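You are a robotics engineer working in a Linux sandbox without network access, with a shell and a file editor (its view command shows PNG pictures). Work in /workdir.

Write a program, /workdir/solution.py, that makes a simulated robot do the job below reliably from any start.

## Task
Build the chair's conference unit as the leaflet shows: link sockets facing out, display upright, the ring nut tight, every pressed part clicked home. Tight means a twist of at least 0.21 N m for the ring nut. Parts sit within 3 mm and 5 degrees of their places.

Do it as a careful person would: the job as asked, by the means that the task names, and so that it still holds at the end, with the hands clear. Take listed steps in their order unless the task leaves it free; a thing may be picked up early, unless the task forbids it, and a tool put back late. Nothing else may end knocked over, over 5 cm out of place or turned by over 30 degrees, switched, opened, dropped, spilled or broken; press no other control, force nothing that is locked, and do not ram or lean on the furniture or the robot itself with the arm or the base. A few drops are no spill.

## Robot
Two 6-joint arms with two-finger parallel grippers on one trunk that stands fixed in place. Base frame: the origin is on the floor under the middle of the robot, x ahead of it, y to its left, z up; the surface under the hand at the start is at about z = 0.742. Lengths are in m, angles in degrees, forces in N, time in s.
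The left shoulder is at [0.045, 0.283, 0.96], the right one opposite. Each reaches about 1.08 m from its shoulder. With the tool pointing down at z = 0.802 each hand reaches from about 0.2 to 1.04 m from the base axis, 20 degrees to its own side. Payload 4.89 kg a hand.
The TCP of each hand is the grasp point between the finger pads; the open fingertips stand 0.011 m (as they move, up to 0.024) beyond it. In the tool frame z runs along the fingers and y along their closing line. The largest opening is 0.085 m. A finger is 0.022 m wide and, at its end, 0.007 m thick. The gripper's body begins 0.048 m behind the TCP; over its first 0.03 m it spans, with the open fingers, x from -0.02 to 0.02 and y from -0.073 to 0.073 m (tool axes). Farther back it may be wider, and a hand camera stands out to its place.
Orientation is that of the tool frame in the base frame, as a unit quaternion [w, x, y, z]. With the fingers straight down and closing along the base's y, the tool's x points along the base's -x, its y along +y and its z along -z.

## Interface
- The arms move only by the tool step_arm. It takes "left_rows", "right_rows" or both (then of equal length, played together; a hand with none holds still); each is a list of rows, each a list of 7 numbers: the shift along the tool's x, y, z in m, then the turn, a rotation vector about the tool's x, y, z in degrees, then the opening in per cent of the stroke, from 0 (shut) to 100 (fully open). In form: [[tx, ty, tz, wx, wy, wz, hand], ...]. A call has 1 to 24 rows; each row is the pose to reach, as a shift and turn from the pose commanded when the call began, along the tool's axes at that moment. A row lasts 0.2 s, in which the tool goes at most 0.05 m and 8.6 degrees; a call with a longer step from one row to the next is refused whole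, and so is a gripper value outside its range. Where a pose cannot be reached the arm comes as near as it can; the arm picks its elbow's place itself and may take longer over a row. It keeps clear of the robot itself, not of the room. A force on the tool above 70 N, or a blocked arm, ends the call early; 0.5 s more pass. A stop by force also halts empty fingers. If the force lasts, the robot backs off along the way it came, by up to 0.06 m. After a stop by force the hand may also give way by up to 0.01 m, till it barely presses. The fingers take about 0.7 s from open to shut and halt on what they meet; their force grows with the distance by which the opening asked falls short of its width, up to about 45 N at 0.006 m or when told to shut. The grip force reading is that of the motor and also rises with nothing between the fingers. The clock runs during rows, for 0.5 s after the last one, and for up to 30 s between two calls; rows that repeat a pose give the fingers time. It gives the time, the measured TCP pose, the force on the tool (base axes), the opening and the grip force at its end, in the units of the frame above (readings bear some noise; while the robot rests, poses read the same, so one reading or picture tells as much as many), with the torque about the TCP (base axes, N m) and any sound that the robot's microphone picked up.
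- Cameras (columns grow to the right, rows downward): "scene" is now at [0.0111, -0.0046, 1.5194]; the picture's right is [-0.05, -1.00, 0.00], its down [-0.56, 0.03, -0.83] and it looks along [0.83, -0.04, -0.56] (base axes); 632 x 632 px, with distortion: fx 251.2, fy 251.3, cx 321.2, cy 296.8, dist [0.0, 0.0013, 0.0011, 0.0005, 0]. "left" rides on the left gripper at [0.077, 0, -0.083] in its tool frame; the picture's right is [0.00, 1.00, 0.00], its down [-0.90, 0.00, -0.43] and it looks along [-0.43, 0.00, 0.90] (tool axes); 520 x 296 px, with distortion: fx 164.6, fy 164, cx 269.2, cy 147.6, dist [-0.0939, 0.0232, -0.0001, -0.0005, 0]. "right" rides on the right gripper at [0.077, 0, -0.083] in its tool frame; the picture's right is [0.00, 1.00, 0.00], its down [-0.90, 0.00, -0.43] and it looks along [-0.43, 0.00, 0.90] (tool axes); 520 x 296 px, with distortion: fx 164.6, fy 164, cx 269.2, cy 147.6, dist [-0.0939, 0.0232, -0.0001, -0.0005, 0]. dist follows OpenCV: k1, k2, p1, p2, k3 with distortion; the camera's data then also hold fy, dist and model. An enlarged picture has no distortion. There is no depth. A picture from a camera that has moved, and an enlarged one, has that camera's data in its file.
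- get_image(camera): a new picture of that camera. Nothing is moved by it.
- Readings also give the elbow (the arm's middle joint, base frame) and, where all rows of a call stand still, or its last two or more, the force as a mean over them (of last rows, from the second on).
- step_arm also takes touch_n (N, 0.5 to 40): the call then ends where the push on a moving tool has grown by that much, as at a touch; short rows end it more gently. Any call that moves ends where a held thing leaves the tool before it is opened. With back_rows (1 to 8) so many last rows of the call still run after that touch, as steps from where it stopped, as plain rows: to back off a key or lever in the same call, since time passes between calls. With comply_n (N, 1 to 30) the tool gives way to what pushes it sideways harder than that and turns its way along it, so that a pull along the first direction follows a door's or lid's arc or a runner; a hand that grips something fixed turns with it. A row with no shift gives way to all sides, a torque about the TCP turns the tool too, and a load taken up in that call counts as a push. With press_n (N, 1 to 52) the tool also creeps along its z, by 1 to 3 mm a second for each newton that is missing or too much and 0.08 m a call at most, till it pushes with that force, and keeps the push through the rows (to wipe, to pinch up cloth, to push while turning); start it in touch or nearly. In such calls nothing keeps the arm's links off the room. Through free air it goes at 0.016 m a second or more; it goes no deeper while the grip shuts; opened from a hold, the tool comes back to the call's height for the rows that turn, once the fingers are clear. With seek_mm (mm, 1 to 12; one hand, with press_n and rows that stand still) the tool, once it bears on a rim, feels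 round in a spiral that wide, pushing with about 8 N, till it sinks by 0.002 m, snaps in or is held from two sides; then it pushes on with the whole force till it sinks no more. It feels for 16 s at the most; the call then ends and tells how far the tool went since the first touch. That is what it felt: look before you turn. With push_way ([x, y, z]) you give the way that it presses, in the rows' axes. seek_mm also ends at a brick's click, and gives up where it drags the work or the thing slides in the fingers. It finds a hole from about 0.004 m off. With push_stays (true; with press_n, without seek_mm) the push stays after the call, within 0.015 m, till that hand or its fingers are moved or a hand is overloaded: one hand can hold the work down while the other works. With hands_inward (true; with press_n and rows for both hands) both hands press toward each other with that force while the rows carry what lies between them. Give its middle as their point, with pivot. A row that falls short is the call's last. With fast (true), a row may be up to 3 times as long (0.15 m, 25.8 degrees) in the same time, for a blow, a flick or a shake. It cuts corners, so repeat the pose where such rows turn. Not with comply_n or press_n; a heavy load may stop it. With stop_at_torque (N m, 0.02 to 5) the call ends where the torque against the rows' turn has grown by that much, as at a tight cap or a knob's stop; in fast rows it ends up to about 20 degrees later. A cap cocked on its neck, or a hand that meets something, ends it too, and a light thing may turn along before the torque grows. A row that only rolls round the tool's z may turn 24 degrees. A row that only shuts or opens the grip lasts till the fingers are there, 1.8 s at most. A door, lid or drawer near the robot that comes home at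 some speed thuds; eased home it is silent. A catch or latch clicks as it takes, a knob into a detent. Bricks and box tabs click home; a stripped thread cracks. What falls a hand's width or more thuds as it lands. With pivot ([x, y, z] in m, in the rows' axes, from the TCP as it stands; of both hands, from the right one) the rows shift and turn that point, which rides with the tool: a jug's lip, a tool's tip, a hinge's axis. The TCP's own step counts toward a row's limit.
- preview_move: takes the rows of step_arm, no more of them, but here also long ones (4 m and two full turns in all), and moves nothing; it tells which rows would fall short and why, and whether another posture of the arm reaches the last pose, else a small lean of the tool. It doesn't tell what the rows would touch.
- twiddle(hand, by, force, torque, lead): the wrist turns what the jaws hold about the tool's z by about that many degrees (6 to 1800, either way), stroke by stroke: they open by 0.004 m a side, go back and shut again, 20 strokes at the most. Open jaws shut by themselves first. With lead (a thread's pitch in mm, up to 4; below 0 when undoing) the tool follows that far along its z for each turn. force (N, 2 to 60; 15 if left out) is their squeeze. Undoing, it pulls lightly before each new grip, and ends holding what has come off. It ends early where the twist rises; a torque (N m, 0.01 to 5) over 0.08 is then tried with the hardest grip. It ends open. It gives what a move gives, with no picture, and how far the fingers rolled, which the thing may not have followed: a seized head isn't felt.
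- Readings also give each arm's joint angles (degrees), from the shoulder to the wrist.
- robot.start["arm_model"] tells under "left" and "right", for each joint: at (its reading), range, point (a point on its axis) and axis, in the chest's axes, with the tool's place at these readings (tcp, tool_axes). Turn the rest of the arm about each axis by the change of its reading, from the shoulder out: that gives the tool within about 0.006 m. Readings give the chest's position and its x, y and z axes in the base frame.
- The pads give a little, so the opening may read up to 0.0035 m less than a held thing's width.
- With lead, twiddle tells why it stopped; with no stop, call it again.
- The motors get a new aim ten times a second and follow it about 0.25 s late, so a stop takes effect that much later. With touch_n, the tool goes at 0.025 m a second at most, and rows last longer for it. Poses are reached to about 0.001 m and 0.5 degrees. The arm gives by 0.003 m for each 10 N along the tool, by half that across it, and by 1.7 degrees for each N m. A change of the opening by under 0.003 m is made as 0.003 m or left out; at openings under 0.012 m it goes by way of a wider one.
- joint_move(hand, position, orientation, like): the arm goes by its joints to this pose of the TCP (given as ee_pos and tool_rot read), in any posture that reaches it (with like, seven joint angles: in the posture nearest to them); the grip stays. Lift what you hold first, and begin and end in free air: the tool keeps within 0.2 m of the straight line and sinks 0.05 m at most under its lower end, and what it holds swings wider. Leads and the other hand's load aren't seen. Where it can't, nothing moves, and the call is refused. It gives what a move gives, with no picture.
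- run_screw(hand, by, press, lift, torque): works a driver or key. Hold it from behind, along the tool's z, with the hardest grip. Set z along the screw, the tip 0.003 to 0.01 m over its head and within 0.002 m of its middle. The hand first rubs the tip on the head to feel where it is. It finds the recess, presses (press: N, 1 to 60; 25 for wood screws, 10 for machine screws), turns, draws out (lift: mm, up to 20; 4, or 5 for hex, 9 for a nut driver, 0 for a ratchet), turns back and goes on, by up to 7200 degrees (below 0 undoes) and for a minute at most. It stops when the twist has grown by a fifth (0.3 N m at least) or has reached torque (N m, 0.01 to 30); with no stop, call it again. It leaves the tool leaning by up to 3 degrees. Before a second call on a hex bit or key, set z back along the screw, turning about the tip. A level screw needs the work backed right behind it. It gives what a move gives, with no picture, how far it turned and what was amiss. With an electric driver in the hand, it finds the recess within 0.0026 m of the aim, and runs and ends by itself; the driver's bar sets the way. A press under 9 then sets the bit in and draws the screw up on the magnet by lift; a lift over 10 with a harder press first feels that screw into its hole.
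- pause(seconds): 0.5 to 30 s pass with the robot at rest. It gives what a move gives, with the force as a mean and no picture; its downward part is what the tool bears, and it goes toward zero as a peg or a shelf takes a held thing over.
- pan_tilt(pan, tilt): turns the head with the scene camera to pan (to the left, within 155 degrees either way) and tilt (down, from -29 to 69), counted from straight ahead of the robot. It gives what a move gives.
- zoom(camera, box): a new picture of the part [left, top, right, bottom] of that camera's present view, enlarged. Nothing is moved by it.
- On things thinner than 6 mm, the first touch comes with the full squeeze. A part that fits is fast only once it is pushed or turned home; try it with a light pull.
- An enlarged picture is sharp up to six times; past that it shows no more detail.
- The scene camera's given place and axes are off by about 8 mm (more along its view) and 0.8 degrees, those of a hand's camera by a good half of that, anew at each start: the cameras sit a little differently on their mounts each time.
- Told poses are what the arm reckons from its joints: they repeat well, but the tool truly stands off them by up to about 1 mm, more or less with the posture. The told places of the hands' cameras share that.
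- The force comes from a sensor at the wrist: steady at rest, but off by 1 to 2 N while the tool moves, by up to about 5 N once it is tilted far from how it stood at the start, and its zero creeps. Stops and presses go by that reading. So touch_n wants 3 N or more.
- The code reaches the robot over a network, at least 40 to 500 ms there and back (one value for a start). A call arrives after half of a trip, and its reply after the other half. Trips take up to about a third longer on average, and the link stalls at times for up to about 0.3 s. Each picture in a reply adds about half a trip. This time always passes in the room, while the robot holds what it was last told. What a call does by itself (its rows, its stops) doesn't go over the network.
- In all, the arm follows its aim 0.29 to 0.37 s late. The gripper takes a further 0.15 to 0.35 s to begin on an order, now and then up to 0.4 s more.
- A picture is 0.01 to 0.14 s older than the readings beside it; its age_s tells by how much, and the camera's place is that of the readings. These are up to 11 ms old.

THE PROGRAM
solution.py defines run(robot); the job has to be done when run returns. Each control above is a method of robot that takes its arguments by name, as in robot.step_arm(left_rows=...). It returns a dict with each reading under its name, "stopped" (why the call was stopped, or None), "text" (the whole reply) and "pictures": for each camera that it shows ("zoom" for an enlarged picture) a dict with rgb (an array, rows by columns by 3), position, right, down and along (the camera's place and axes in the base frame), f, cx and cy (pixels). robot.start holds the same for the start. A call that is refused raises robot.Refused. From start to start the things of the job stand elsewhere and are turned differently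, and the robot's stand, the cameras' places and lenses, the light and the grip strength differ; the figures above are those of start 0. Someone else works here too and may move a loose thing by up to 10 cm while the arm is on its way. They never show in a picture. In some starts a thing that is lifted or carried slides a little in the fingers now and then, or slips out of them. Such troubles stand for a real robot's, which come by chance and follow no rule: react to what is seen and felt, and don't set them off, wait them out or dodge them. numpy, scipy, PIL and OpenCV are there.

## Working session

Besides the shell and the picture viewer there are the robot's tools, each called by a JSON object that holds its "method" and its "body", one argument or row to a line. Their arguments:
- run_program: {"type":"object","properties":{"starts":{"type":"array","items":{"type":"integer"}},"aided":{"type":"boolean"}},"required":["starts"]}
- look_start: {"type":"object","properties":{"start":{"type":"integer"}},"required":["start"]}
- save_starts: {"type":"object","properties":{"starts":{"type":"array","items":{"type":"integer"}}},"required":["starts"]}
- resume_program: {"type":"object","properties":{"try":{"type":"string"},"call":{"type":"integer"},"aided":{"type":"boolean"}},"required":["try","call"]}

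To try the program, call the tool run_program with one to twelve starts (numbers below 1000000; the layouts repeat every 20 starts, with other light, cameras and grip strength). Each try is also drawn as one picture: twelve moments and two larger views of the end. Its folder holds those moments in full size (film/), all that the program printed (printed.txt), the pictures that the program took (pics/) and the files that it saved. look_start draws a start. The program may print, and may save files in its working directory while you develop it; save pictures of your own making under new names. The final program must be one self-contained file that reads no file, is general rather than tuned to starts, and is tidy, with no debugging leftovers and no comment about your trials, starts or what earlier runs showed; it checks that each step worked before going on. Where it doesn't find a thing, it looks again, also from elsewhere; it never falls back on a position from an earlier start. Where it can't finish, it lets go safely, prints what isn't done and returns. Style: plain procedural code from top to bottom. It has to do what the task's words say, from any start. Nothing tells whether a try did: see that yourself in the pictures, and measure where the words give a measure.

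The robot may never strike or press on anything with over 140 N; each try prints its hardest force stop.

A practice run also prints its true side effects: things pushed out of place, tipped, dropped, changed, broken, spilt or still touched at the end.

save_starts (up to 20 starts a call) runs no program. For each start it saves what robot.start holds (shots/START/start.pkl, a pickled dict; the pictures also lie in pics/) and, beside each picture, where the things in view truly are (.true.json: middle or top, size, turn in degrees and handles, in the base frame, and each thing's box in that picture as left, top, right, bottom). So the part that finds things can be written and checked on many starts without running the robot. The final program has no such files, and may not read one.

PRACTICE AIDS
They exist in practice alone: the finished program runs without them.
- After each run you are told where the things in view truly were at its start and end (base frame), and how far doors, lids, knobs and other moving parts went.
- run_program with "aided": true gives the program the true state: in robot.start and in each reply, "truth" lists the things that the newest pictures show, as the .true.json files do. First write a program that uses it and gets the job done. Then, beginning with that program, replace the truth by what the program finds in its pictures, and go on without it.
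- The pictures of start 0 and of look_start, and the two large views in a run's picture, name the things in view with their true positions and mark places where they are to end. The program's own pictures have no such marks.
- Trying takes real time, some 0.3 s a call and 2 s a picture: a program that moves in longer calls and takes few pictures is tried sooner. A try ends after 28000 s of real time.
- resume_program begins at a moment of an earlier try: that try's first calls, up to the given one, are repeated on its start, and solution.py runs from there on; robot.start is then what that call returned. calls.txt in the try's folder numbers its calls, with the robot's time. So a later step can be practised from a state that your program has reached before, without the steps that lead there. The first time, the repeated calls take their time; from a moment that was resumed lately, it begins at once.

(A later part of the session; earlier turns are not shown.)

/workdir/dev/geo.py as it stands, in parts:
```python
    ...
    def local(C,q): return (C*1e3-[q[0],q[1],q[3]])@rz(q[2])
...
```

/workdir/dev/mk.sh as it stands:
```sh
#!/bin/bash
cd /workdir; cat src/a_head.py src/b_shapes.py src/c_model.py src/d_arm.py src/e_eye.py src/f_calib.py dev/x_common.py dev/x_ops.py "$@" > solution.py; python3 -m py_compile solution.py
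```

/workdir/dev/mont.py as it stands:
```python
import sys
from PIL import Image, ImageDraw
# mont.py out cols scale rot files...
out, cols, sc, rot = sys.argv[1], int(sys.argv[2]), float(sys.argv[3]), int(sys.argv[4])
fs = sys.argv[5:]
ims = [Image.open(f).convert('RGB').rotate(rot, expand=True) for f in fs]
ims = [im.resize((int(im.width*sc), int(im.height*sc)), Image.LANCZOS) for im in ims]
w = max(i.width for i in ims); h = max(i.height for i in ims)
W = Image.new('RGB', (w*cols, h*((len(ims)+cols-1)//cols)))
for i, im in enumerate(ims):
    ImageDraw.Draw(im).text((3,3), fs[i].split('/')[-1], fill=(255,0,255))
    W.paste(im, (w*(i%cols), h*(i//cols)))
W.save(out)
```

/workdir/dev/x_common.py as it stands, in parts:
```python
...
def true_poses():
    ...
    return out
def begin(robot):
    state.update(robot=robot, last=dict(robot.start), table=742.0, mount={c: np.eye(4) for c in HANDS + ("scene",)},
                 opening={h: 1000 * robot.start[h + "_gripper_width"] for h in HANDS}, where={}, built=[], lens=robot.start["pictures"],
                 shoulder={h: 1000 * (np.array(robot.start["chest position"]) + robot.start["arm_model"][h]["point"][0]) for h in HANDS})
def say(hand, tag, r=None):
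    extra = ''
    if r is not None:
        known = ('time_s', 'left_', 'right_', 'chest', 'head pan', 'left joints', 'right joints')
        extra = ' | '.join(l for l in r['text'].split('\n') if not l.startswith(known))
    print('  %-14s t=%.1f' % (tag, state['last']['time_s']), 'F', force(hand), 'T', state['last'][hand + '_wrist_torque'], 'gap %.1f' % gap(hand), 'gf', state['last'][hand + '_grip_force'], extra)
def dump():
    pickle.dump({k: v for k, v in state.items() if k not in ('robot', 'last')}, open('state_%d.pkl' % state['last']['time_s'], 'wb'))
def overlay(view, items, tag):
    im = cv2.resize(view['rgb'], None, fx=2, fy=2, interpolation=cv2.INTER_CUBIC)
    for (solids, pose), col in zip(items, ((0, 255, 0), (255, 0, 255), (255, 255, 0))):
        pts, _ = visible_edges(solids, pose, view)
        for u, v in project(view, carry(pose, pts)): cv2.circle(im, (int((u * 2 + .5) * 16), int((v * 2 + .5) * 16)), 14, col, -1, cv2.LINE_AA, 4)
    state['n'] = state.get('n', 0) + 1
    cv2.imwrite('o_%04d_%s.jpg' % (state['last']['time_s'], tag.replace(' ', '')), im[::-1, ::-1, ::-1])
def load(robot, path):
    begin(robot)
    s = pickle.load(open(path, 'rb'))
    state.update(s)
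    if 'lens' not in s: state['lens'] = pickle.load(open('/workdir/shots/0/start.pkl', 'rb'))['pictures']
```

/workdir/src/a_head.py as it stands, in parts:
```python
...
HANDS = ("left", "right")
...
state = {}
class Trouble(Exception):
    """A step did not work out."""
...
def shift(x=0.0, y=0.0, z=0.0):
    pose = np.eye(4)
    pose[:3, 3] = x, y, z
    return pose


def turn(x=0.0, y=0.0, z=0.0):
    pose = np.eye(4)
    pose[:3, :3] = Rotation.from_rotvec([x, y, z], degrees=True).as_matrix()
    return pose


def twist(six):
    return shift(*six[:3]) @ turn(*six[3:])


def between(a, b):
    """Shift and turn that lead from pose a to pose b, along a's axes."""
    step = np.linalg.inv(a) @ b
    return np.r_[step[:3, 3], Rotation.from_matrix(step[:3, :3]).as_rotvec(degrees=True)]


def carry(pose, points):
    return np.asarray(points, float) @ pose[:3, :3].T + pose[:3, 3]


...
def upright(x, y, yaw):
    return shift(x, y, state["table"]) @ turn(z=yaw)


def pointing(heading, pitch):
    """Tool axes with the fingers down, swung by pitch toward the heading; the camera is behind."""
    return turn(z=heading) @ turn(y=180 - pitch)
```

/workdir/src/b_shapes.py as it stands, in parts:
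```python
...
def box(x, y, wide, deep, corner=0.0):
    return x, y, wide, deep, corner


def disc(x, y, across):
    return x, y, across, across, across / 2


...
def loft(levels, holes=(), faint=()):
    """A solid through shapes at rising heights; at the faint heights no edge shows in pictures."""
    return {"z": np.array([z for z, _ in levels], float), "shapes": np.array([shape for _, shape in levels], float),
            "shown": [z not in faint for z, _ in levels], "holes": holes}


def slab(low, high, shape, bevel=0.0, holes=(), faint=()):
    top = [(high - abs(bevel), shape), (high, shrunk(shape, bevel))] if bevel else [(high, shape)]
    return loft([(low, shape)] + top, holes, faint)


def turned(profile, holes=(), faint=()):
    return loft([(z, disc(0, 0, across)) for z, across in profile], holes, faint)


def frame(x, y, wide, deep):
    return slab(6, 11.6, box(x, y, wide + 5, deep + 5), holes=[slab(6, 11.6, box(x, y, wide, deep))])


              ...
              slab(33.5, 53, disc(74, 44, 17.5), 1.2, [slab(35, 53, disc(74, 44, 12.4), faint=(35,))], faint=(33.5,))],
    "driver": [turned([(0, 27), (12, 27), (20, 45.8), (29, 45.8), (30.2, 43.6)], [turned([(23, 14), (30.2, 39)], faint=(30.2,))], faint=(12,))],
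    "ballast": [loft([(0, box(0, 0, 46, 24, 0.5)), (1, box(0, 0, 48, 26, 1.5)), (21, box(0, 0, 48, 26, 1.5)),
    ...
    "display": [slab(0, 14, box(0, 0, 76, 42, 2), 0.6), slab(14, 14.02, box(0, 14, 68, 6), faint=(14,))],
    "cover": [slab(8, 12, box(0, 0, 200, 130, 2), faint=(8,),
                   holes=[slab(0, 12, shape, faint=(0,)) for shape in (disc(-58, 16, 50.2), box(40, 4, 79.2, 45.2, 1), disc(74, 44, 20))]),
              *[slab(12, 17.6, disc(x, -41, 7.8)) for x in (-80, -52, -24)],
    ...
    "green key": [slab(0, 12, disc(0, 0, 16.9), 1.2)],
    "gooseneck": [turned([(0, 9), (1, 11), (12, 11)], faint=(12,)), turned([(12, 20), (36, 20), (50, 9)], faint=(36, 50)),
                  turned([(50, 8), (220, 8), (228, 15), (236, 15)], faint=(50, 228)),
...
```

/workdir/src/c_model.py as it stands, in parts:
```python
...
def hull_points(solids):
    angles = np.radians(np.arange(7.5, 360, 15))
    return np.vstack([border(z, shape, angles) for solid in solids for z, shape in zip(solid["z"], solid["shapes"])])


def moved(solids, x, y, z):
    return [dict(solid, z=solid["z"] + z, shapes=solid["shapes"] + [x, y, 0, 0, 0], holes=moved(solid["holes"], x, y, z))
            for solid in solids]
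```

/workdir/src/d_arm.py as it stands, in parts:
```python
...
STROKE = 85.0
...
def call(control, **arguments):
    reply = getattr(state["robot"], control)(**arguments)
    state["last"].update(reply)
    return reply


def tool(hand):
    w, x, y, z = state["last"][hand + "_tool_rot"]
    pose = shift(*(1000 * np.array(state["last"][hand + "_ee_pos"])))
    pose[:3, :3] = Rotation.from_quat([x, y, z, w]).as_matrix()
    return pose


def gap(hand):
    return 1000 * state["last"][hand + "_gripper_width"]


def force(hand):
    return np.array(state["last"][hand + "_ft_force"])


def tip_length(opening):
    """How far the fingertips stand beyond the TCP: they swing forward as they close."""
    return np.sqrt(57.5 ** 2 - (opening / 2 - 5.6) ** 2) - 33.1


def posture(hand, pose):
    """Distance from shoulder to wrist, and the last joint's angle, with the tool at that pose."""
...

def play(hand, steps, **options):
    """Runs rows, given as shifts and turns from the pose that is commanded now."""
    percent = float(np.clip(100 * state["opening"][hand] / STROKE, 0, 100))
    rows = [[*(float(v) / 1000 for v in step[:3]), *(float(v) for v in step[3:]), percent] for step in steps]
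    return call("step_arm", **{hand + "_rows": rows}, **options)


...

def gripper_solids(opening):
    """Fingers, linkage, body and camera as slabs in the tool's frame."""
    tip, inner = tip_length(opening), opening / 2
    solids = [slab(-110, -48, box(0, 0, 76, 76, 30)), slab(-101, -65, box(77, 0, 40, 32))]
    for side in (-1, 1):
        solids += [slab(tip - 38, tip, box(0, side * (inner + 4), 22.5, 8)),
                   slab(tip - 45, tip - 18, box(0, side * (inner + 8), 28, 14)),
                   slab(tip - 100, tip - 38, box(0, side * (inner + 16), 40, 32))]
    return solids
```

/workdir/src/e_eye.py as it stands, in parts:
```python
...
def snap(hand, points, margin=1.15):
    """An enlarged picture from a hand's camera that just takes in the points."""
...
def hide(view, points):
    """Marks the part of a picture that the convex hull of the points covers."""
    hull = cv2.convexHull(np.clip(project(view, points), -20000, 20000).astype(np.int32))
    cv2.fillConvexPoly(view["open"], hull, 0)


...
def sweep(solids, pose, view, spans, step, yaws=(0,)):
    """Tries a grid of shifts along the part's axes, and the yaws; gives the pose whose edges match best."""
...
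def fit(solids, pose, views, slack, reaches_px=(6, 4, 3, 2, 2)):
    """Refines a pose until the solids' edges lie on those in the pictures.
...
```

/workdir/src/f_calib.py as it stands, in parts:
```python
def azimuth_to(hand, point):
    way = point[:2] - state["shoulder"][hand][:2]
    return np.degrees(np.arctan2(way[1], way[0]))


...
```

View /workdir/pics/m.png

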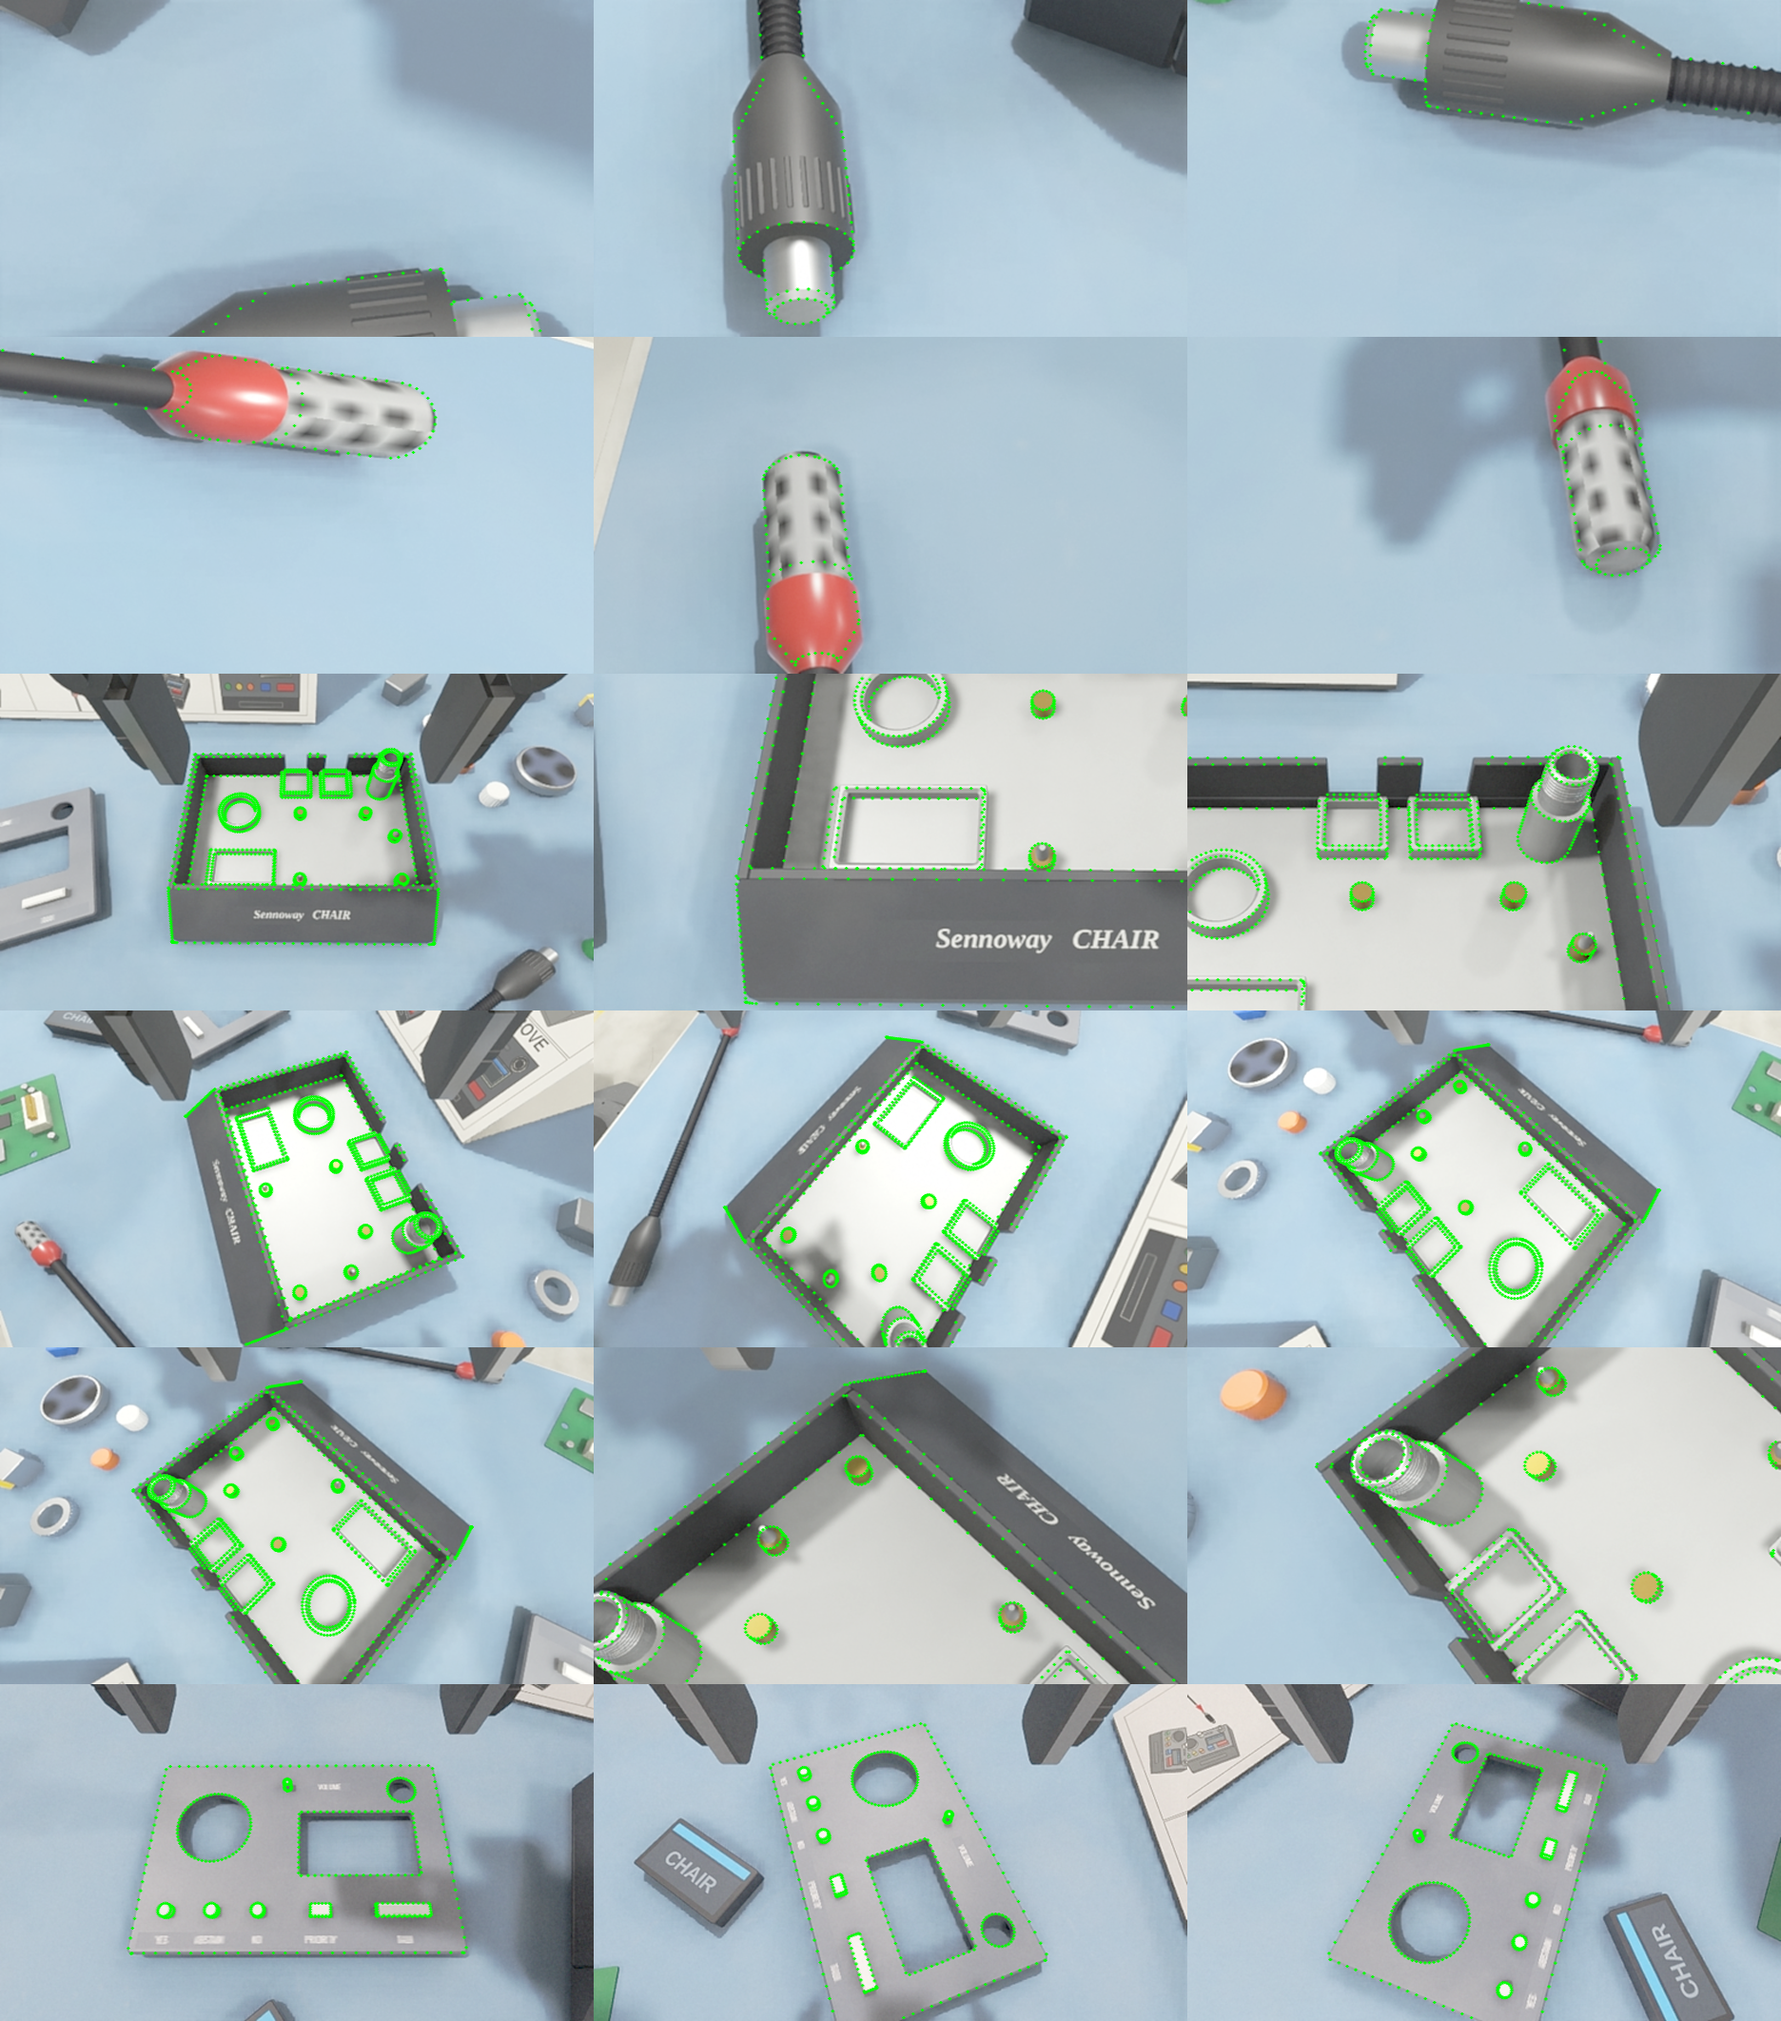

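```bash
cd /workdir; python3 - <<'E'
s=open('src/b_shapes.py').read()
a=s.index('def frame'); b=s.index('    "driver"')
s=s[:a]+'''def frame(x, y, wide, deep, high):
    return slab(6, high, box(x, y, wide + 5.3, deep + 5.3), holes=[slab(6, high, box(x, y, wide, deep))])


SHAPES = {
    "shell": [loft([(0, box(0, -16.5, 200, 163)), (7, box(0, -17, 200, 164)), (33.6, box(0, 0, 200, 129.6))], faint=(7,),
                   holes=[slab(6, 33.6, box(0, 0, 192.2, 122.2)),
                          *[slab(12, 33.6, box(x, 63, 22, 6), faint=(12, 33.6)) for x in (-6, 32)]]),
              slab(6, 14, disc(-58, 16, 36.2), holes=[slab(6, 14, disc(-58, 16, 29), -1.4)]),
              frame(-52, -38, 51, 27, 11), frame(-6, 49.4, 23.1, 23.1, 12), frame(32, 49.4, 23.1, 23.1, 12),
              *[slab(6, 12.7, disc(x, y, 8.8)) for x, y in ((-2, 15), (58, 15), (82, -49), (-2, -49), (82, -8))],
              slab(6, 34, disc(74, 44, 22)),
              slab(34, 53, disc(74, 44, 17.6), 1.2, [slab(35, 53, disc(74, 44, 12.4), faint=(35,))], faint=(34,))],
'''+s[b:]
a=s.index('    "gooseneck"'); b=s.index('    "foam"')
s=s[:a]+'''    "gooseneck": [turned([(0, 9.6), (1.1, 11.8), (12, 11.8)], faint=(12,)), turned([(12, 20.4), (42, 20), (56, 10)], faint=(42,)),
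                  turned([(56, 8), (216, 7.6)], faint=(56,)), turned([(216, 9), (224, 18), (234, 16)], faint=(216, 224)),
                  turned([(234, 14.9), (260, 14.9), (262, 11)], faint=(234, 260))],
'''+s[b:]
s=s.replace("slab(8, 12, box(0, 0, 200, 130, 2), faint=(8,),","slab(5, 12, box(0, 0, 199.3, 129.5, 2), faint=(5,),").replace("slab(0, 12, shape, faint=(0,))","slab(5, 12, shape, faint=(5,))")
open('src/b_shapes.py','w').write(s)

s=open('src/d_arm.py').read()
a=s.index('def play'); b=s.index('def gripper_solids')
s=s[:a]+'''def play(hand, poses, **options):
    """Runs one row for each pose, and keeps track of the pose that is commanded."""
    percent = float(np.clip(100 * state["opening"][hand] / STROKE, 0, 100))
    steps = [between(state["aim"][hand], pose) / [1000, 1000, 1000, 1, 1, 1] for pose in poses]
    reply = call("step_arm", **{hand + "_rows": [step.tolist() + [percent] for step in steps]}, **options)
    state["aim"][hand] = tool(hand) if reply["stopped"] else poses[-1]
    return reply


def move(hand, *goals, pace=45.0, settle=0, **options):
    """Takes the tool through the goals in straight lines, pace mm a row."""
    path, here = [], state["aim"][hand]
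    for goal in goals:
        step = between(here, goal)
        count = int(max(1, np.ceil(np.linalg.norm(step[:3]) / pace), np.ceil(np.linalg.norm(step[3:]) / 8)))
        path += [here @ twist(step * (k + 1) / count) for k in range(count)]
        here = goal
    path += [here] * settle
    for first in range(0, len(path), 24):
        reply = play(hand, path[first:first + 24], **options)
        if reply["stopped"]:
            break
    return reply


def grip(hand, opening):
    state["opening"][hand] = opening
    play(hand, [state["aim"][hand]] * 2)
    return gap(hand)


'''+s[b:]
open('src/d_arm.py','w').write(s)
E
cat > dev/x_ops.py <<'E'
GRASP = {"driver": (0, 0, 45, 12), "ballast": (0, 0, 48, 7.5), "socket": (0, 0, 22, 7.5), "board": (0, 21, 28, 12.6), "display": (0, 0, 76, 3),
         "cover": (-17.5, 14, 36, 7), "grille": (0, 0, 54, 5.5), "nut": (0, 0, 29.6, 1.5), "knob": (0, 0, 20, 2), "red key": (0, 0, 44, 1.5),
         "blue key": (0, 0, 24, 1.5), "orange key": (0, 0, 17, 1.5), "yellow key": (0, 0, 17, 1.5), "green key": (0, 0, 17, 1.5), "foam": (0, 0, 26, 12), "gooseneck": (0, 0, 20, 20)}
PLACE = {"driver": (-58, 16, 6), "ballast": (-52, -38, 6), "socket 1": (-6, 49.4, 6), "socket 2": (32, 49.4, 6), "board": (40, -17, 13),
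         "display": (40, 4, 25), "cover": (0, 0, 29), "grille": (-58, 16, 36), "nut": (74, 44, 41), "knob": (-8, 46, 41), "red key": (64, -41, 41),
         "blue key": (14, -41, 41), "orange key": (-24, -41, 41), "yellow key": (-52, -41, 41), "green key": (-80, -41, 41), "gooseneck": (74, 44, 41), "foam": (74, 44, 275)}
ROUND = ("driver", "grille", "nut", "knob", "orange key", "yellow key", "green key", "foam", "gooseneck")
def kind(n): return "socket" if n.startswith("socket") else n
def unit():
    s = list(SHAPES["shell"])
    for n in state["built"]: s += moved(SHAPES[kind(n)], *PLACE[n])
    return s
def grasp_pose(n, pitch):
    x, y, w, low = GRASP[kind(n)]
    s = 11 * np.sin(np.radians(pitch))
    ahead = {"socket": -1.5, "cover": 0}.get(kind(n), s)
    return shift(x, y + ahead, low + s) @ pointing(90, pitch) @ shift(z=-tip_length(w))
def park(hand):
    s = 1 if hand == 'left' else -1
    t = tool(hand)
    move(hand, shift(z=max(0, 900 - t[2, 3])) @ t, shift(560, s * 480, 1000) @ pointing(0, 0))
def rest(hand):
    e = between(state['aim'][hand], tool(hand))
    state['aim'][hand] = state['aim'][hand] @ twist(0.3 * e); state['tare'] = force(hand)
def pick(hand, n, pitch, heading=None):
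    solids, p = SHAPES[kind(n)], state["where"][n]
    if n in ROUND:
        p = upright(p[0, 3], p[1, 3], (azimuth_to(hand, p[:3, 3]) if heading is None else heading) - 90)
    g = grasp_pose(n, pitch); w = GRASP[kind(n)][2]
    state["opening"][hand] = min(85, w + 12)
    t = tool(hand); top = p @ shift(y=-20, z=110 if n == 'cover' else 70) @ g
    print('PICK', n, hand, pitch, 'span %.0f %.0f' % posture(hand, p @ g))
    move(hand, shift(z=max(0, top[2, 3] - t[2, 3])) @ t, top, settle=2); rest(hand)
    view = snap(hand, carry(p, hull_points(solids)), 1.5 if n != 'cover' else 1.1)
    rnd = n in ROUND
    q = sweep(solids, p, view, (6, 6, 0), 0.6, (0,) if rnd else (-2, 0, 2))
    q, share = fit(solids, q, [view], [2, 2, 0.5, 0, 0, 0 if rnd else 3])
    print('  seen', between(p, q), '%.2f' % share)
    p = q
    move(hand, p @ shift(z=30) @ g, p @ shift(z=5) @ g, p @ shift(z=1) @ g, p @ g, settle=1); say(hand, 'down')
    print('  at', between(p @ g, tool(hand)))
    grip(hand, 0); say(hand, 'shut')
    held = np.linalg.inv(tool(hand)) @ p
    r = move(hand, shift(z=20) @ tool(hand), shift(z=70) @ tool(hand), pace=20); say(hand, 'lifted', r)
    if r['stopped']: raise Trouble()
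    return held
def hover(hand, n, held, height, spin=0, err=(0, 0, 0)):
    solids = SHAPES[kind(n)]
    place = shift(*PLACE[n]) @ turn(z=spin)
    shell = state["where"]["shell"]
    up = shell @ place @ shift(z=max(height, 70 - PLACE[n][2])) @ np.linalg.inv(held)
    goal = shell @ place @ shift(z=height) @ np.linalg.inv(held)
    print('HOVER', n, 'span %.0f %.0f' % posture(hand, goal))
    r = move(hand, up, goal, settle=2); rest(hand)
    view = snap(hand, carry(tool(hand) @ held, hull_points(solids[:2] if n == 'gooseneck' else solids)), 1.3)
    q, share = fit(solids, view['tool'] @ held, [view], [1.5, 1.5, 1.5, 2, 0.5, 0 if n in ROUND else 1], (10, 6, 4, 3, 2, 2))
    print('  in hand', between(view['tool'] @ held, q), '%.2f' % share); overlay(view, [(solids, q)], 'hand' + n)
    held = np.linalg.inv(view['tool']) @ q
    view = snap(hand, carry(shell, hull_points(SHAPES['shell'])), 1.0)
    hide(view, carry(view['tool'] @ held, hull_points(solids) * 1.05))
    q, share = fit(unit(), shell, [view], [2, 2, 1, 0.1, 0.1, 1], (6, 4, 3, 2, 2))
    print('  shell', between(shell, q), '%.2f' % share)
    if n in ('grille', 'knob', 'gooseneck', 'foam'): overlay(view, [(unit(), q)], 'shell' + n)
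    state["where"]["shell"] = q
    return held, q @ place @ shift(err[0], err[1], 0) @ turn(z=err[2])
def where(hand, held, seat, tag, r=None):
    extra = '' if r is None else ' '.join(l[:60] for l in r['text'].split('\n') if l.startswith(('heard', 'stopped')))
    print('  %-6s' % tag, between(seat, tool(hand) @ held)[:3], 'give', (tool(hand) - state['aim'][hand])[:3, 3], 'F', force(hand) - state['tare'], 'gap %.1f' % gap(hand), extra)
def lower(hand, held, seat, start):
    move(hand, seat @ shift(z=start) @ np.linalg.inv(held), pace=10, settle=2); rest(hand); where(hand, held, seat, 'start')
def press(hand, held, seat, limit, big=4, most=16):
    for k in range(most):
        f = force(hand) - state['tare']
        if f[2] > limit: break
        r = play(hand, [shift(0.25 * f[0], 0.25 * f[1], -np.clip((limit + 3 - f[2]) * 0.4, 1, big)) @ state['aim'][hand]] * 2); where(hand, held, seat, 'push', r)
        if 'heard' in r['text'] or r['stopped']: return True
def ease(hand):
    move(hand, tool(hand), pace=10)
def release(hand, n, extra=6):
    grip(hand, min(85, GRASP[kind(n)][2] + extra))
    move(hand, shift(z=15) @ tool(hand), shift(z=50) @ tool(hand), pace=20, settle=2); rest(hand)
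def poke(hand, n, x, y, z, pitch, limit, heading=90):
    shell = state['where']['shell']
    state['opening'][hand] = 0
    s = 11 * np.sin(np.radians(pitch))
    seat = shell @ shift(*PLACE[n])
    g = seat @ shift(x, y, z + s) @ pointing(heading, pitch) @ shift(z=-tip_length(0))
    move(hand, shift(z=20) @ g, shift(z=8) @ g, settle=3); rest(hand)
    print('POKE'); press(hand, np.linalg.inv(g) @ seat, seat, limit, 5)
    move(hand, tool(hand), shift(z=45) @ g, settle=2)
def check(hand, n):
    shell = state["where"]["shell"]; solids = SHAPES[kind(n)]
    if n in state['built']: state['built'].remove(n)
    view = snap(hand, carry(shell, hull_points(SHAPES['shell'])), 1.0)
    shell2, share = fit(unit(), shell, [view], [2, 2, 1, 0.1, 0.1, 1], (4, 3, 2, 2))
    tp = true_poses()
    p = shell2 @ shift(*PLACE[n]); state["where"]["shell"] = shell2
    view = snap(hand, carry(p, hull_points(solids)), 1.5); view['screens'].append((unit(), shell2))
    q = sweep(solids, p, view, (1, 1, 8), 0.5)
    q, s2 = fit(solids, q, [view], [.5, .5, 3, 1, 1, 0 if n in ROUND else 2])
    print('  CHECK shell', between(shell, shell2), '%.2f' % share, 'part', between(p, q), '%.2f' % s2); overlay(view, [(solids, q)], 'check' + n)
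    tp.update(true_poses())
    for k in tp:
        if kind(k) == kind(n): print('  TRUE', k, between(tp.get('shell', shell2) @ shift(*PLACE[n]), tp[k]))
    state["built"].append(n); dump()
E
python3 - <<'E'
s=open('/workdir/dev/x_common.py').read()
s=s.replace("def say(","    state['aim'] = {h: tool(h) for h in HANDS}\ndef say(")
s=s.replace("    begin(robot)\n    s = pickle","    if 'left_ee_pos' not in robot.start: robot.start.update(robot.pause(seconds=0.5))\n    begin(robot)\n    s = pickle")
open('/workdir/dev/x_common.py','w').write(s)
E
ls runs/008_start0/*.pkl; grep -n "^26[4-6] " runs/008_start0/calls.txt
cat > dev/x3.py <<'E'
def screw(hand, pitch, spin, half, goal):
    axis = state['where']['shell'] @ shift(*PLACE['nut'])
    g = grasp_pose('nut', pitch); a0 = spin + half; z = local(axis, (tool(hand) @ np.linalg.inv(g))[:3, 3])[2]
    def at(a, z): return axis @ turn(z=a) @ shift(z=z) @ g
    def tq(): return state['last'][hand + '_wrist_torque'][2] + np.cross((tool(hand) - axis)[:3, 3] / 1000, force(hand) - state['tare'])[2]
    for stroke in range(30):
        out = []
        for a in np.arange(a0, spin - half + 1, -20):
            r = play(hand, [at(a - d, z - 1.5) for d in (7, 14, 20, 20)])
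            out.append('%.2f' % tq() + ('H' if 'heard' in r['text'] else '') + ('S' if r['stopped'] else ''))
            if tq() > 0.12: break
        t = [t for t in state['last']['truth'] if t['name'] == 'ring nut']
        print(stroke, out, force(hand) - state['tare'], 'gap %.1f' % gap(hand), t and (t[0]['centre'], t[0]['yaw']))
        if tq() > 0.12:
            a -= 20
            for k in range(14):
                a -= 3; r = play(hand, [at(a, z - 1.5)] * 3); print('   ', a, '%.2f' % tq(), force(hand) - state['tare'], 'heard' in r['text'], 'lag %.1f' % between(tool(hand), state['aim'][hand])[5])
                if tq() > goal: break
            ease(hand); return
        grip(hand, 38); z = 3
        move(hand, *[at(a, z) for a in np.linspace(spin - half, a0, 11)[1:]]); grip(hand, 0)
        if stroke % 3 == 0: call('zoom', camera=hand, box=[220, 120, 320, 176])
def run(robot):
    load(robot, '/workdir/runs/008_start0/state_346.pkl'); state['built'] = list(dict.fromkeys(state['built']))
    for pitch, op in ((0, 0), (20, 0), (38, 0), (-38, 0), (0, 55), (30, 55)):
        state['opening']['left'] = op
        g = shift(720, 300, 742 + 11 * abs(np.sin(np.radians(pitch)))) @ pointing(0, pitch) @ shift(z=-tip_length(op))
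        if pitch == op == 0: move('left', shift(z=90) @ g)
        move('left', shift(z=25) @ g, shift(z=4) @ g, shift(z=-5) @ g, settle=2); print('TIP', pitch, op, gap('left'), (tool('left') - g)[2, 3], force('left'))
        move('left', shift(z=25) @ g)
    park('left')
    for n, pitch, spin, top, y in (('grille', 30, 0, 14, 9), ('nut', 15, 90, 0, 0), ('knob', 15, 45, 15, 0), ('red key', 10, 0, 12, 8), ('blue key', 10, 0, 12, 8), ('orange key', 15, 45, 12, 0)):
        try:
            held = pick('right', n, pitch)
        except Trouble:
            call('zoom', camera='right', box=[100, 0, 420, 180]); state['where'][n] = true_poses()[n]
            GRASP[n] = GRASP[n][:3] + (1.5,); held = pick('right', n, pitch)
        held, seat = hover('right', n, held, 24, spin)
        lower('right', held, seat, {'nut': 14, 'knob': 11}.get(n, 8))
        if n == 'nut':
            press('right', held, seat, 4, 3); screw('right', pitch, 50, 40, 0.45); release('right', n, 9); check('right', n); continue
        click = press('right', held, seat, 25, 3); ease('right')
        release('right', n); check('right', n)
        if not click:
            poke('right', n, -8 * np.sin(np.radians(spin)), 8 * np.cos(np.radians(spin)), top, pitch, 50, 90 + spin); check('right', n)
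E
dev/mk.sh dev/x3.py
```

```text
runs/008_start0/state_316.pkl
runs/008_start0/state_346.pkl
runs/008_start0/state_375.pkl
runs/008_start0/state_408.pkl
runs/008_start0/state_428.pkl
264:264 399.2 s step_arm
265:265 400.3 s step_arm
266:266 401.4 s step_arm
```

{"method": "resume_program", "body": {
  "try": "008_start0",
  "call": 265,
  "aided": true
}}

```text
start 0: the program ran to its end; ended at 753 s after 238 calls; force stops 0; side effects: none; picture: runs/009_start0/film.png
truly, at the start (base frame, m): unit shell middle [0.84, 0.028, 0.768], turned -115.0 degrees; steel ballast middle [0.975, -0.168, 0.753], turned -73.0 degrees; main board middle [0.691, 0.267, 0.751], turned -108.0 degrees; link socket block middle [0.887, -0.222, 0.752], turned -95.0 degrees; link socket block middle [0.85, -0.329, 0.752], turned -107.0 degrees; loudspeaker driver middle [1.014, -0.321, 0.757], turned -77.0 degrees; top cover middle [0.93, 0.293, 0.753], turned -97.0 degrees; display module middle [0.807, 0.339, 0.749], turned -60.0 degrees; ring nut middle [0.908, -0.165, 0.747], turned -98.0 degrees; speaker grille middle [0.813, -0.223, 0.749], turned -92.0 degrees; green vote key middle [0.666, -0.138, 0.748], turned -123.0 degrees; yellow vote key middle [0.707, -0.211, 0.748], turned -105.0 degrees; orange vote key middle [0.853, -0.159, 0.748], turned -126.0 degrees; blue priority key middle [0.759, -0.286, 0.748], turned -59.0 degrees; red talk key middle [0.677, -0.347, 0.748], turned -142.0 degrees; volume knob middle [0.81, -0.16, 0.75], turned -130.0 degrees
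truly, at the end (base frame, m): unit shell middle [0.843, 0.029, 0.768], turned -115.0 degrees; steel ballast middle [0.845, 0.084, 0.759], turned -115.0 degrees; main board middle [0.825, -0.007, 0.764], turned -115.0 degrees; link socket block middle [0.907, 0.006, 0.758], turned -116.0 degrees; link socket block middle [0.891, -0.029, 0.758], turned -115.0 degrees; loudspeaker driver middle [0.898, 0.068, 0.763], turned -113.0 degrees; top cover middle [0.858, 0.022, 0.782], turned -116.0 degrees; display module middle [0.844, -0.016, 0.774], turned -115.0 degrees; ring nut middle [0.866, -0.064, 0.789], turned -62.0 degrees; speaker grille middle [0.898, 0.067, 0.787], turned -136.0 degrees; yellow vote key middle [0.707, -0.211, 0.748], turned -105.0 degrees; orange vote key middle [0.831, 0.062, 0.791], turned -125.0 degrees; blue priority key middle [0.815, 0.027, 0.791], turned -115.0 degrees; red talk key middle [0.793, -0.018, 0.79], turned -115.0 degrees; volume knob middle [0.903, 0.009, 0.792], turned -130.0 degrees; short gooseneck middle [0.667, 0.03, 0.751], turned 96.0 degrees
 0.78
  start  [-0.4   0.7   8.19] give [0.52 0.07 0.13] F [0. 0. 0.] gap 44.1 
  push   [-0.36  0.62  5.99] give [0.42 0.07 0.93] F [0.  0.  2.1] gap 44.1 
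  push   [0.1  0.22 4.18] give [-0.08 -0.13  2.13] F [-2.4 -0.6  4.8] gap 44.1 
  push   [ 0.17 -0.02  1.19] give [0.22 0.02 2.13] F [-0.4 -0.2  4.3] gap 44.1 heard: snap
  CHECK shell [-0.03 -0.19 -0.27  0.02  0.    0.13] 0.78 part [-0.   -0.09  1.06  0.08  0.01  0.01] 0.89
  TRUE red key [-0.27 -1.15  1.    0.    0.   -1.  ]
PICK blue key right 10 span 559 -33
  seen [-0.26  0.52 -0.02  0.   -0.   -0.14] 0.94
  down           t=715.9 F [-0.2  0.6  1.7] T [-0.13, 0.04, 0.01] gap 36.0 gf 0.0 
  at [ 0.03  0.01 -0.24  0.11  0.15  0.13]
  shut           t=717.6 F [0.1 0.5 1.5] T [-0.12, 0.06, 0.02] gap 24.1 gf 45.2 
  lifted         t=719.3 F [-0.5  0.2  1.1] T [-0.07, -0.02, 0.01] gap 24.1 gf 45.1 
HOVER blue key span 751 49
  in hand [ 0.28  0.15  0.58  0.19  0.01 -0.01] 0.98
  shell [-0.08  0.33  0.13 -0.03 -0.01  0.18] 0.77
  start  [ 0.36 -0.16  7.95] give [-0.3  -0.15 -0.04] F [0. 0. 0.] gap 24.1 
  push   [ 0.31 -0.29  6.05] give [-0.4  -0.05  1.06] F [0.8 0.7 2.4] gap 24.1 
  push   [ 0.09 -0.29  4.55] give [-0.5  -0.03  2.56] F [0.3 0.8 5.2] gap 24.1 
  push   [ 0.18 -0.24  1.55] give [-0.57 -0.33  2.56] F [0.4 0.1 4.7] gap 24.1 heard: snap
  CHECK shell [ 0.08  0.03  0.07 -0.02  0.02 -0.08] 0.75 part [-0.2  -0.38  1.83  0.09 -0.13 -0.05] 0.84
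  TRUE blue key [-0.35 -0.23  2.    0.    0.    0.  ]
PICK orange key right 15 span 660 -10
  seen [-0.74  0.66  0.08  0.   -0.   -0.  ] 0.93
  down           t=736.8 F [-0.6  0.8  0.4] T [-0.15, -0.02, -0.01] gap 29.9 gf 0.1 
  at [-0.1   0.23  0.26 -0.05  0.09  0.01]
  shut           t=738.4 F [-0.7  0.8  0.7] T [-0.12, -0.04, -0.01] gap 16.8 gf 44.4 
  lifted         t=739.9 F [-1.   0.8  1. ] T [-0.16, -0.06, -0.01] gap 16.8 gf 44.7 
HOVER orange key span 743 4
  in hand [-0.01  0.2   0.41  0.5   0.04 -0.  ] 0.96
  shell [-0.18  0.13 -0.44 -0.01 -0.03 -0.16] 0.83
  start  [-0.08  0.09  8.1 ] give [-0.01 -0.04  0.06] F [0. 0. 0.] gap 16.8 
  push   [-0.24  0.21  6.37] give [0.29 0.36 1.36] F [1.6 1.  1.9] gap 16.8 
  push   [-0.17  0.14  5.08] give [-0.21  0.01  3.06] F [ 0.2 -0.2  4.8] gap 16.8 
  push   [-0.35  0.21  2.08] give [-0.26  0.26  3.06] F [-0.7 -0.6  5. ] gap 16.8 heard: snap
  CHECK shell [ 0.24  0.05 -0.23 -0.02 -0.02 -0.06] 0.80 part [ 0.09 -0.87  2.8  -0.15 -0.05  0.  ] 0.93
  TRUE orange key [ -0.84  -0.52   2.     0.     0.   -10.  ]
```

```bash
cd /workdir; sed -n 1,125p runs/009_start0/printed.txt | grep -v "^  down\|^  at\|^  shut\|^  lifted" | cut -c1-170; tail -3 runs/009_start0/calls.txt; ls runs/009_start0/*.pkl;  python3 dev/mont.py pics/m.png 4 0.45 0 runs/009_start0/o_*.jpg
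```

```text
TIP 0 0 0.0 -0.12665462876543643 [-5.9  0.6 13.9]
TIP 20 0 0.0 -0.43386089548334894 [-3.8  1.2 14.3]
TIP 38 0 0.0 -0.1843395246048658 [-1.1  0.6 13.6]
TIP -38 0 0.0 -0.3843395246047976 [-1.1 -2.6 13.7]
TIP 0 55 55.7 -0.26615464748215345 [-5.4 -0.4 14.9]
TIP 30 55 55.1 -0.07779968098680001 [-1.9  1.6 13.8]
PICK grille right 30 span 552 -10
  seen [-6.72  1.    0.35 -0.   -0.   -0.  ] 0.88
HOVER grille span 797 49
  in hand [ 0.18 -0.42  0.42  0.11  0.14  0.  ] 0.72
  shell [-1.18  0.01  0.62 -0.03 -0.01 -0.24] 0.82
  start  [-0.09  0.29  6.53] give [ 0.19 -0.02 -1.04] F [0. 0. 0.] gap 54.5 
  push   [-0.15  0.44  6.44] give [ 0.29 -0.02  1.86] F [-1.1 -0.8  3.9] gap 54.5 
  push   [-0.2   0.35  6.45] give [0.47 0.28 4.86] F [ 1.3 -0.7  7.5] gap 54.5 
  push   [-0.25  0.44  6.45] give [0.24 0.45 7.86] F [-1.5 -0.1 12.6] gap 54.5 
  push   [-0.28  0.45  6.39] give [ 0.52  0.58 10.76] F [ 0.7  0.2 16.5] gap 54.5 
  push   [-0.33  0.48  6.4 ] give [ 0.34  0.53 13.76] F [ 0.5 -0.3 20.6] gap 54.5 
  push   [-0.29  0.49  6.4 ] give [ 0.22  0.6  16.72] F [-4.3 -2.3 25.9] gap 54.5 
  CHECK shell [-0.25 -0.13  0.2  -0.03 -0.02 -0.14] 0.79 part [-0.3  -0.48  2.75 -0.11 -0.07  0.  ] 0.91
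  TRUE grille [ -0.17  -0.24   3.     0.     0.   -21.  ]
POKE
  push   [-0.3   0.59  1.61] give [0.45 0.21 0.45] F [-1.3 -1.5  5.8] gap 0.0 
  push   [-0.49  0.48  1.52] give [0.57 0.68 5.35] F [-0.1 -0.7 13.7] gap 0.0 
  push   [-0.63  0.35  1.32] give [ 0.5   0.86 10.15] F [-0.1 -0.9 21. ] gap 0.0 
  push   [-0.54  0.47  0.63] give [ 0.42  0.98 14.45] F [-2.2 -2.8 26.6] gap 0.0 heard: snap
  CHECK shell [ 0.23  0.08  0.18 -0.05 -0.01  0.05] 0.75 part [-0.3  -0.52  1.49 -0.06 -0.06  0.  ] 0.86
  TRUE grille [ -0.17  -0.24   2.     0.     0.   -21.  ]
PICK nut right 15 span 712 -9
  seen [-0.14  0.07  0.03  0.    0.    0.  ] 0.76
HOVER nut span 728 -52
  in hand [ 0.78  0.16  0.63 -0.17 -0.11  0.  ] 0.66
  shell [-0.51 -0.29 -0.32  0.    0.02 -0.04] 0.73
  start  [-0.19  0.06 14.02] give [-0.09  0.12  0.02] F [0. 0. 0.] gap 29.6 
  push   [-0.01  0.14 11.62] give [0.11 0.12 0.42] F [-0.2  0.6  0. ] gap 29.6 
  push   [0.08 0.18 8.52] give [ 0.26 -0.03  0.12] F [-0.3 -0.1 -0.2] gap 29.6 
  push   [0.03 0.05 5.92] give [ 0.24 -0.1   0.4 ] F [ 0.9  0.3 -1.3] gap 29.3 
  push   [0.07 0.09 5.92] give [ 0.01 -0.18  3.4 ] F [-1.1 -0.2  5. ] gap 29.3 
0 ['0.03', '0.04', '0.06', '0.05'] [1.  0.6 2.4] gap 29.3 ([0.866, -0.063, 0.793], -132.0)
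1 ['0.05', '0.05', '0.04', '0.04'] [-0.1 -0.3  3.5] gap 29.9 ([0.866, -0.063, 0.793], 148.0)
2 ['0.02', '0.03', '0.03', '0.05'] [1.  1.2 2.3] gap 29.6 ([0.866, -0.063, 0.792], 69.0)
3 ['0.06', '-0.00', '0.07', '0.04'] [1.2 0.5 3. ] gap 29.3 ([0.866, -0.064, 0.792], -12.0)
4 ['0.02', '0.07', '0.06', '0.03'] [-0.8  0.1  2.5] gap 29.9 ([0.866, -0.064, 0.792], -93.0)
5 ['0.05', '0.06', '0.06', '0.06'] [-0.8 -0.5  2.9] gap 29.6 ([0.866, -0.064, 0.791], -172.0)
6 ['0.02', '0.01', '0.02', '0.04'] [0.  0.1 3. ] gap 29.3 ([0.866, -0.064, 0.791], 106.0)
7 ['0.03', '0.04', '0.03', '0.02'] [0.5 1.5 2.6] gap 29.9 ([0.866, -0.064, 0.791], 26.0)
8 ['0.04', '0.01', '0.03', '0.04'] [1.2 0.6 1.9] gap 29.6 ([0.866, -0.064, 0.79], -54.0)
9 ['0.02', '0.09', '0.05', '0.04'] [0.4 0.4 3.2] gap 29.3 ([0.866, -0.064, 0.79], -135.0)
10 ['0.02', '0.01', '0.05', '0.05'] [-0.3  0.3  2.7] gap 29.9 ([0.866, -0.064, 0.79], 145.0)
11 ['0.02', '0.03', '0.05', '0.03'] [0.5 0.8 2.4] gap 29.6 ([0.866, -0.064, 0.789], 65.0)
12 ['-0.00', '0.04', '0.03', '0.02'] [0.  0.9 2.5] gap 28.7 ([0.866, -0.064, 0.789], -15.0)
13 ['0.04', '0.33'] [-0.5 -0.1  2.6] gap 29.6 ([0.866, -0.064, 0.789], -56.0)
    47 0.42 [-0.5 -1.8  3.6] False lag 0.5
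    44 0.40 [ 0.4 -0.3  4.3] False lag 0.7
    41 0.37 [-0.1 -0.5  3.4] False lag 0.6
    38 0.26 [-0.5  0.2  2.2] False lag 0.2
    35 0.21 [-0.2 -0.6  2.5] False lag 0.0
    32 0.10 [-0.2 -0.1  2.8] False lag -0.2
    29 0.07 [ 0.3 -0.9  2.5] False lag 0.0
    26 0.28 [ 1.1 -1.   2.9] False lag 0.3
    23 0.38 [ 0.1 -1.5  3.9] False lag 0.8
    20 0.58 [ 0.6 -1.3  2. ] False lag 0.7
  CHECK shell [ 0.17  0.44 -0.   -0.02  0.02  0.04] 0.85 part [ 0.03 -0.59  2.11  0.21  0.09  0.  ] 0.76
  TRUE nut [ 0.57 -0.55  1.    0.    0.   53.  ]
PICK knob right 15 span 619 -10
  seen [ 0.1   0.88  0.02  0.   -0.   -0.  ] 0.71
HOVER knob span 779 -1
  in hand [ 0.46  0.69  0.03  0.68 -0.   -0.  ] 0.93
  shell [-0.29 -0.09 -0.49 -0.   -0.01 -0.01] 0.81
  start  [ 0.05  0.18 10.1 ] give [ 0.16  0.02 -0.62] F [0. 0. 0.] gap 19.1 
  push   [0.26 0.49 8.21] give [ 0.46 -0.08  0.48] F [ 1.2 -0.3  3.2] gap 19.1 
  push   [0.41 0.27 4.  ] give [ 0.06 -0.2  -0.72] F [ 1.  -0.4 -0.2] gap 19.1 
  push   [0.61 0.84 2.5 ] give [ 0.41 -0.1   0.78] F [-1.9 -0.9  2.6] gap 19.1 
  push   [0.58 0.95 2.32] give [0.89 0.12 3.58] F [-1.6 -0.8  6.2] gap 19.1 
  push   [0.64 0.68 1.33] give [0.99 0.22 5.58] F [-1.2 -1.6  9.6] gap 19.1 heard: snap
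  CHECK shell [ 0.1   0.16  0.17 -0.01 -0.01  0.07] 0.83 part [ 1.01 -0.7   2.86  0.17 -0.19  0.  ] 0.65
  TRUE knob [  0.77   0.13   1.     0.     0.   -15.  ]
PICK red key right 10 span 486 49
  seen [-0.47  0.63 -0.    0.    0.   -0.06] 0.94
HOVER red key span 707 47
  in hand [ 0.17  0.04  0.39  0.35  0.03 -0.07] 0.96
  shell [ 0.08  0.31  0.49  0.03  0.   -0.09] 0.78
  start  [-0.4   0.7   8.19] give [0.52 0.07 0.13] F [0. 0. 0.] gap 44.1 
  push   [-0.36  0.62  5.99] give [0.42 0.07 0.93] F [0.  0.  2.1] gap 44.1 
  push   [0.1  0.22 4.18] give [-0.08 -0.13  2.13] F [-2.4 -0.6  4.8] gap 44.1 
  push   [ 0.17 -0.02  1.19] give [0.22 0.02 2.13] F [-0.4 -0.2  4.3] gap 44.1 heard: snap
  CHECK shell [-0.03 -0.19 -0.27  0.02  0.    0.13] 0.78 part [-0.   -0.09  1.06  0.08  0.01  0.01] 0.89
  TRUE red key [-0.27 -1.15  1.    0.    0.   -1.  ]
PICK blue key right 10 span 559 -33
  seen [-0.26  0.52 -0.02  0.   -0.   -0.14] 0.94
HOVER blue key span 751 49
  in hand [ 0.28  0.15  0.58  0.19  0.01 -0.01] 0.98
  shell [-0.08  0.33  0.13 -0.03 -0.01  0.18] 0.77
  start  [ 0.36 -0.16  7.95] give [-0.3  -0.15 -0.04] F [0. 0. 0.] gap 24.1 
  push   [ 0.31 -0.29  6.05] give [-0.4  -0.05  1.06] F [0.8 0.7 2.4] gap 24.1 
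  push   [ 0.09 -0.29  4.55] give [-0.5  -0.03  2.56] F [0.3 0.8 5.2] gap 24.1 
  push   [ 0.18 -0.24  1.55] give [-0.57 -0.33  2.56] F [0.4 0.1 4.7] gap 24.1 heard: snap
  CHECK shell [ 0.08  0.03  0.07 -0.02  0.02 -0.08] 0.75 part [-0.2  -0.38  1.83  0.09 -0.13 -0.05] 0.84
  TRUE blue key [-0.35 -0.23  2.    0.    0.    0.  ]
PICK orange key right 15 span 660 -10
  seen [-0.74  0.66  0.08  0.   -0.   -0.  ] 0.93
HOVER orange key span 743 4
501 751.9 s step_arm
502 752.0 s zoom
503 752.5 s zoom
runs/009_start0/state_452.pkl
runs/009_start0/state_461.pkl
runs/009_start0/state_663.pkl
runs/009_start0/state_686.pkl
runs/009_start0/state_709.pkl
runs/009_start0/state_731.pkl
runs/009_start0/state_751.pkl
```

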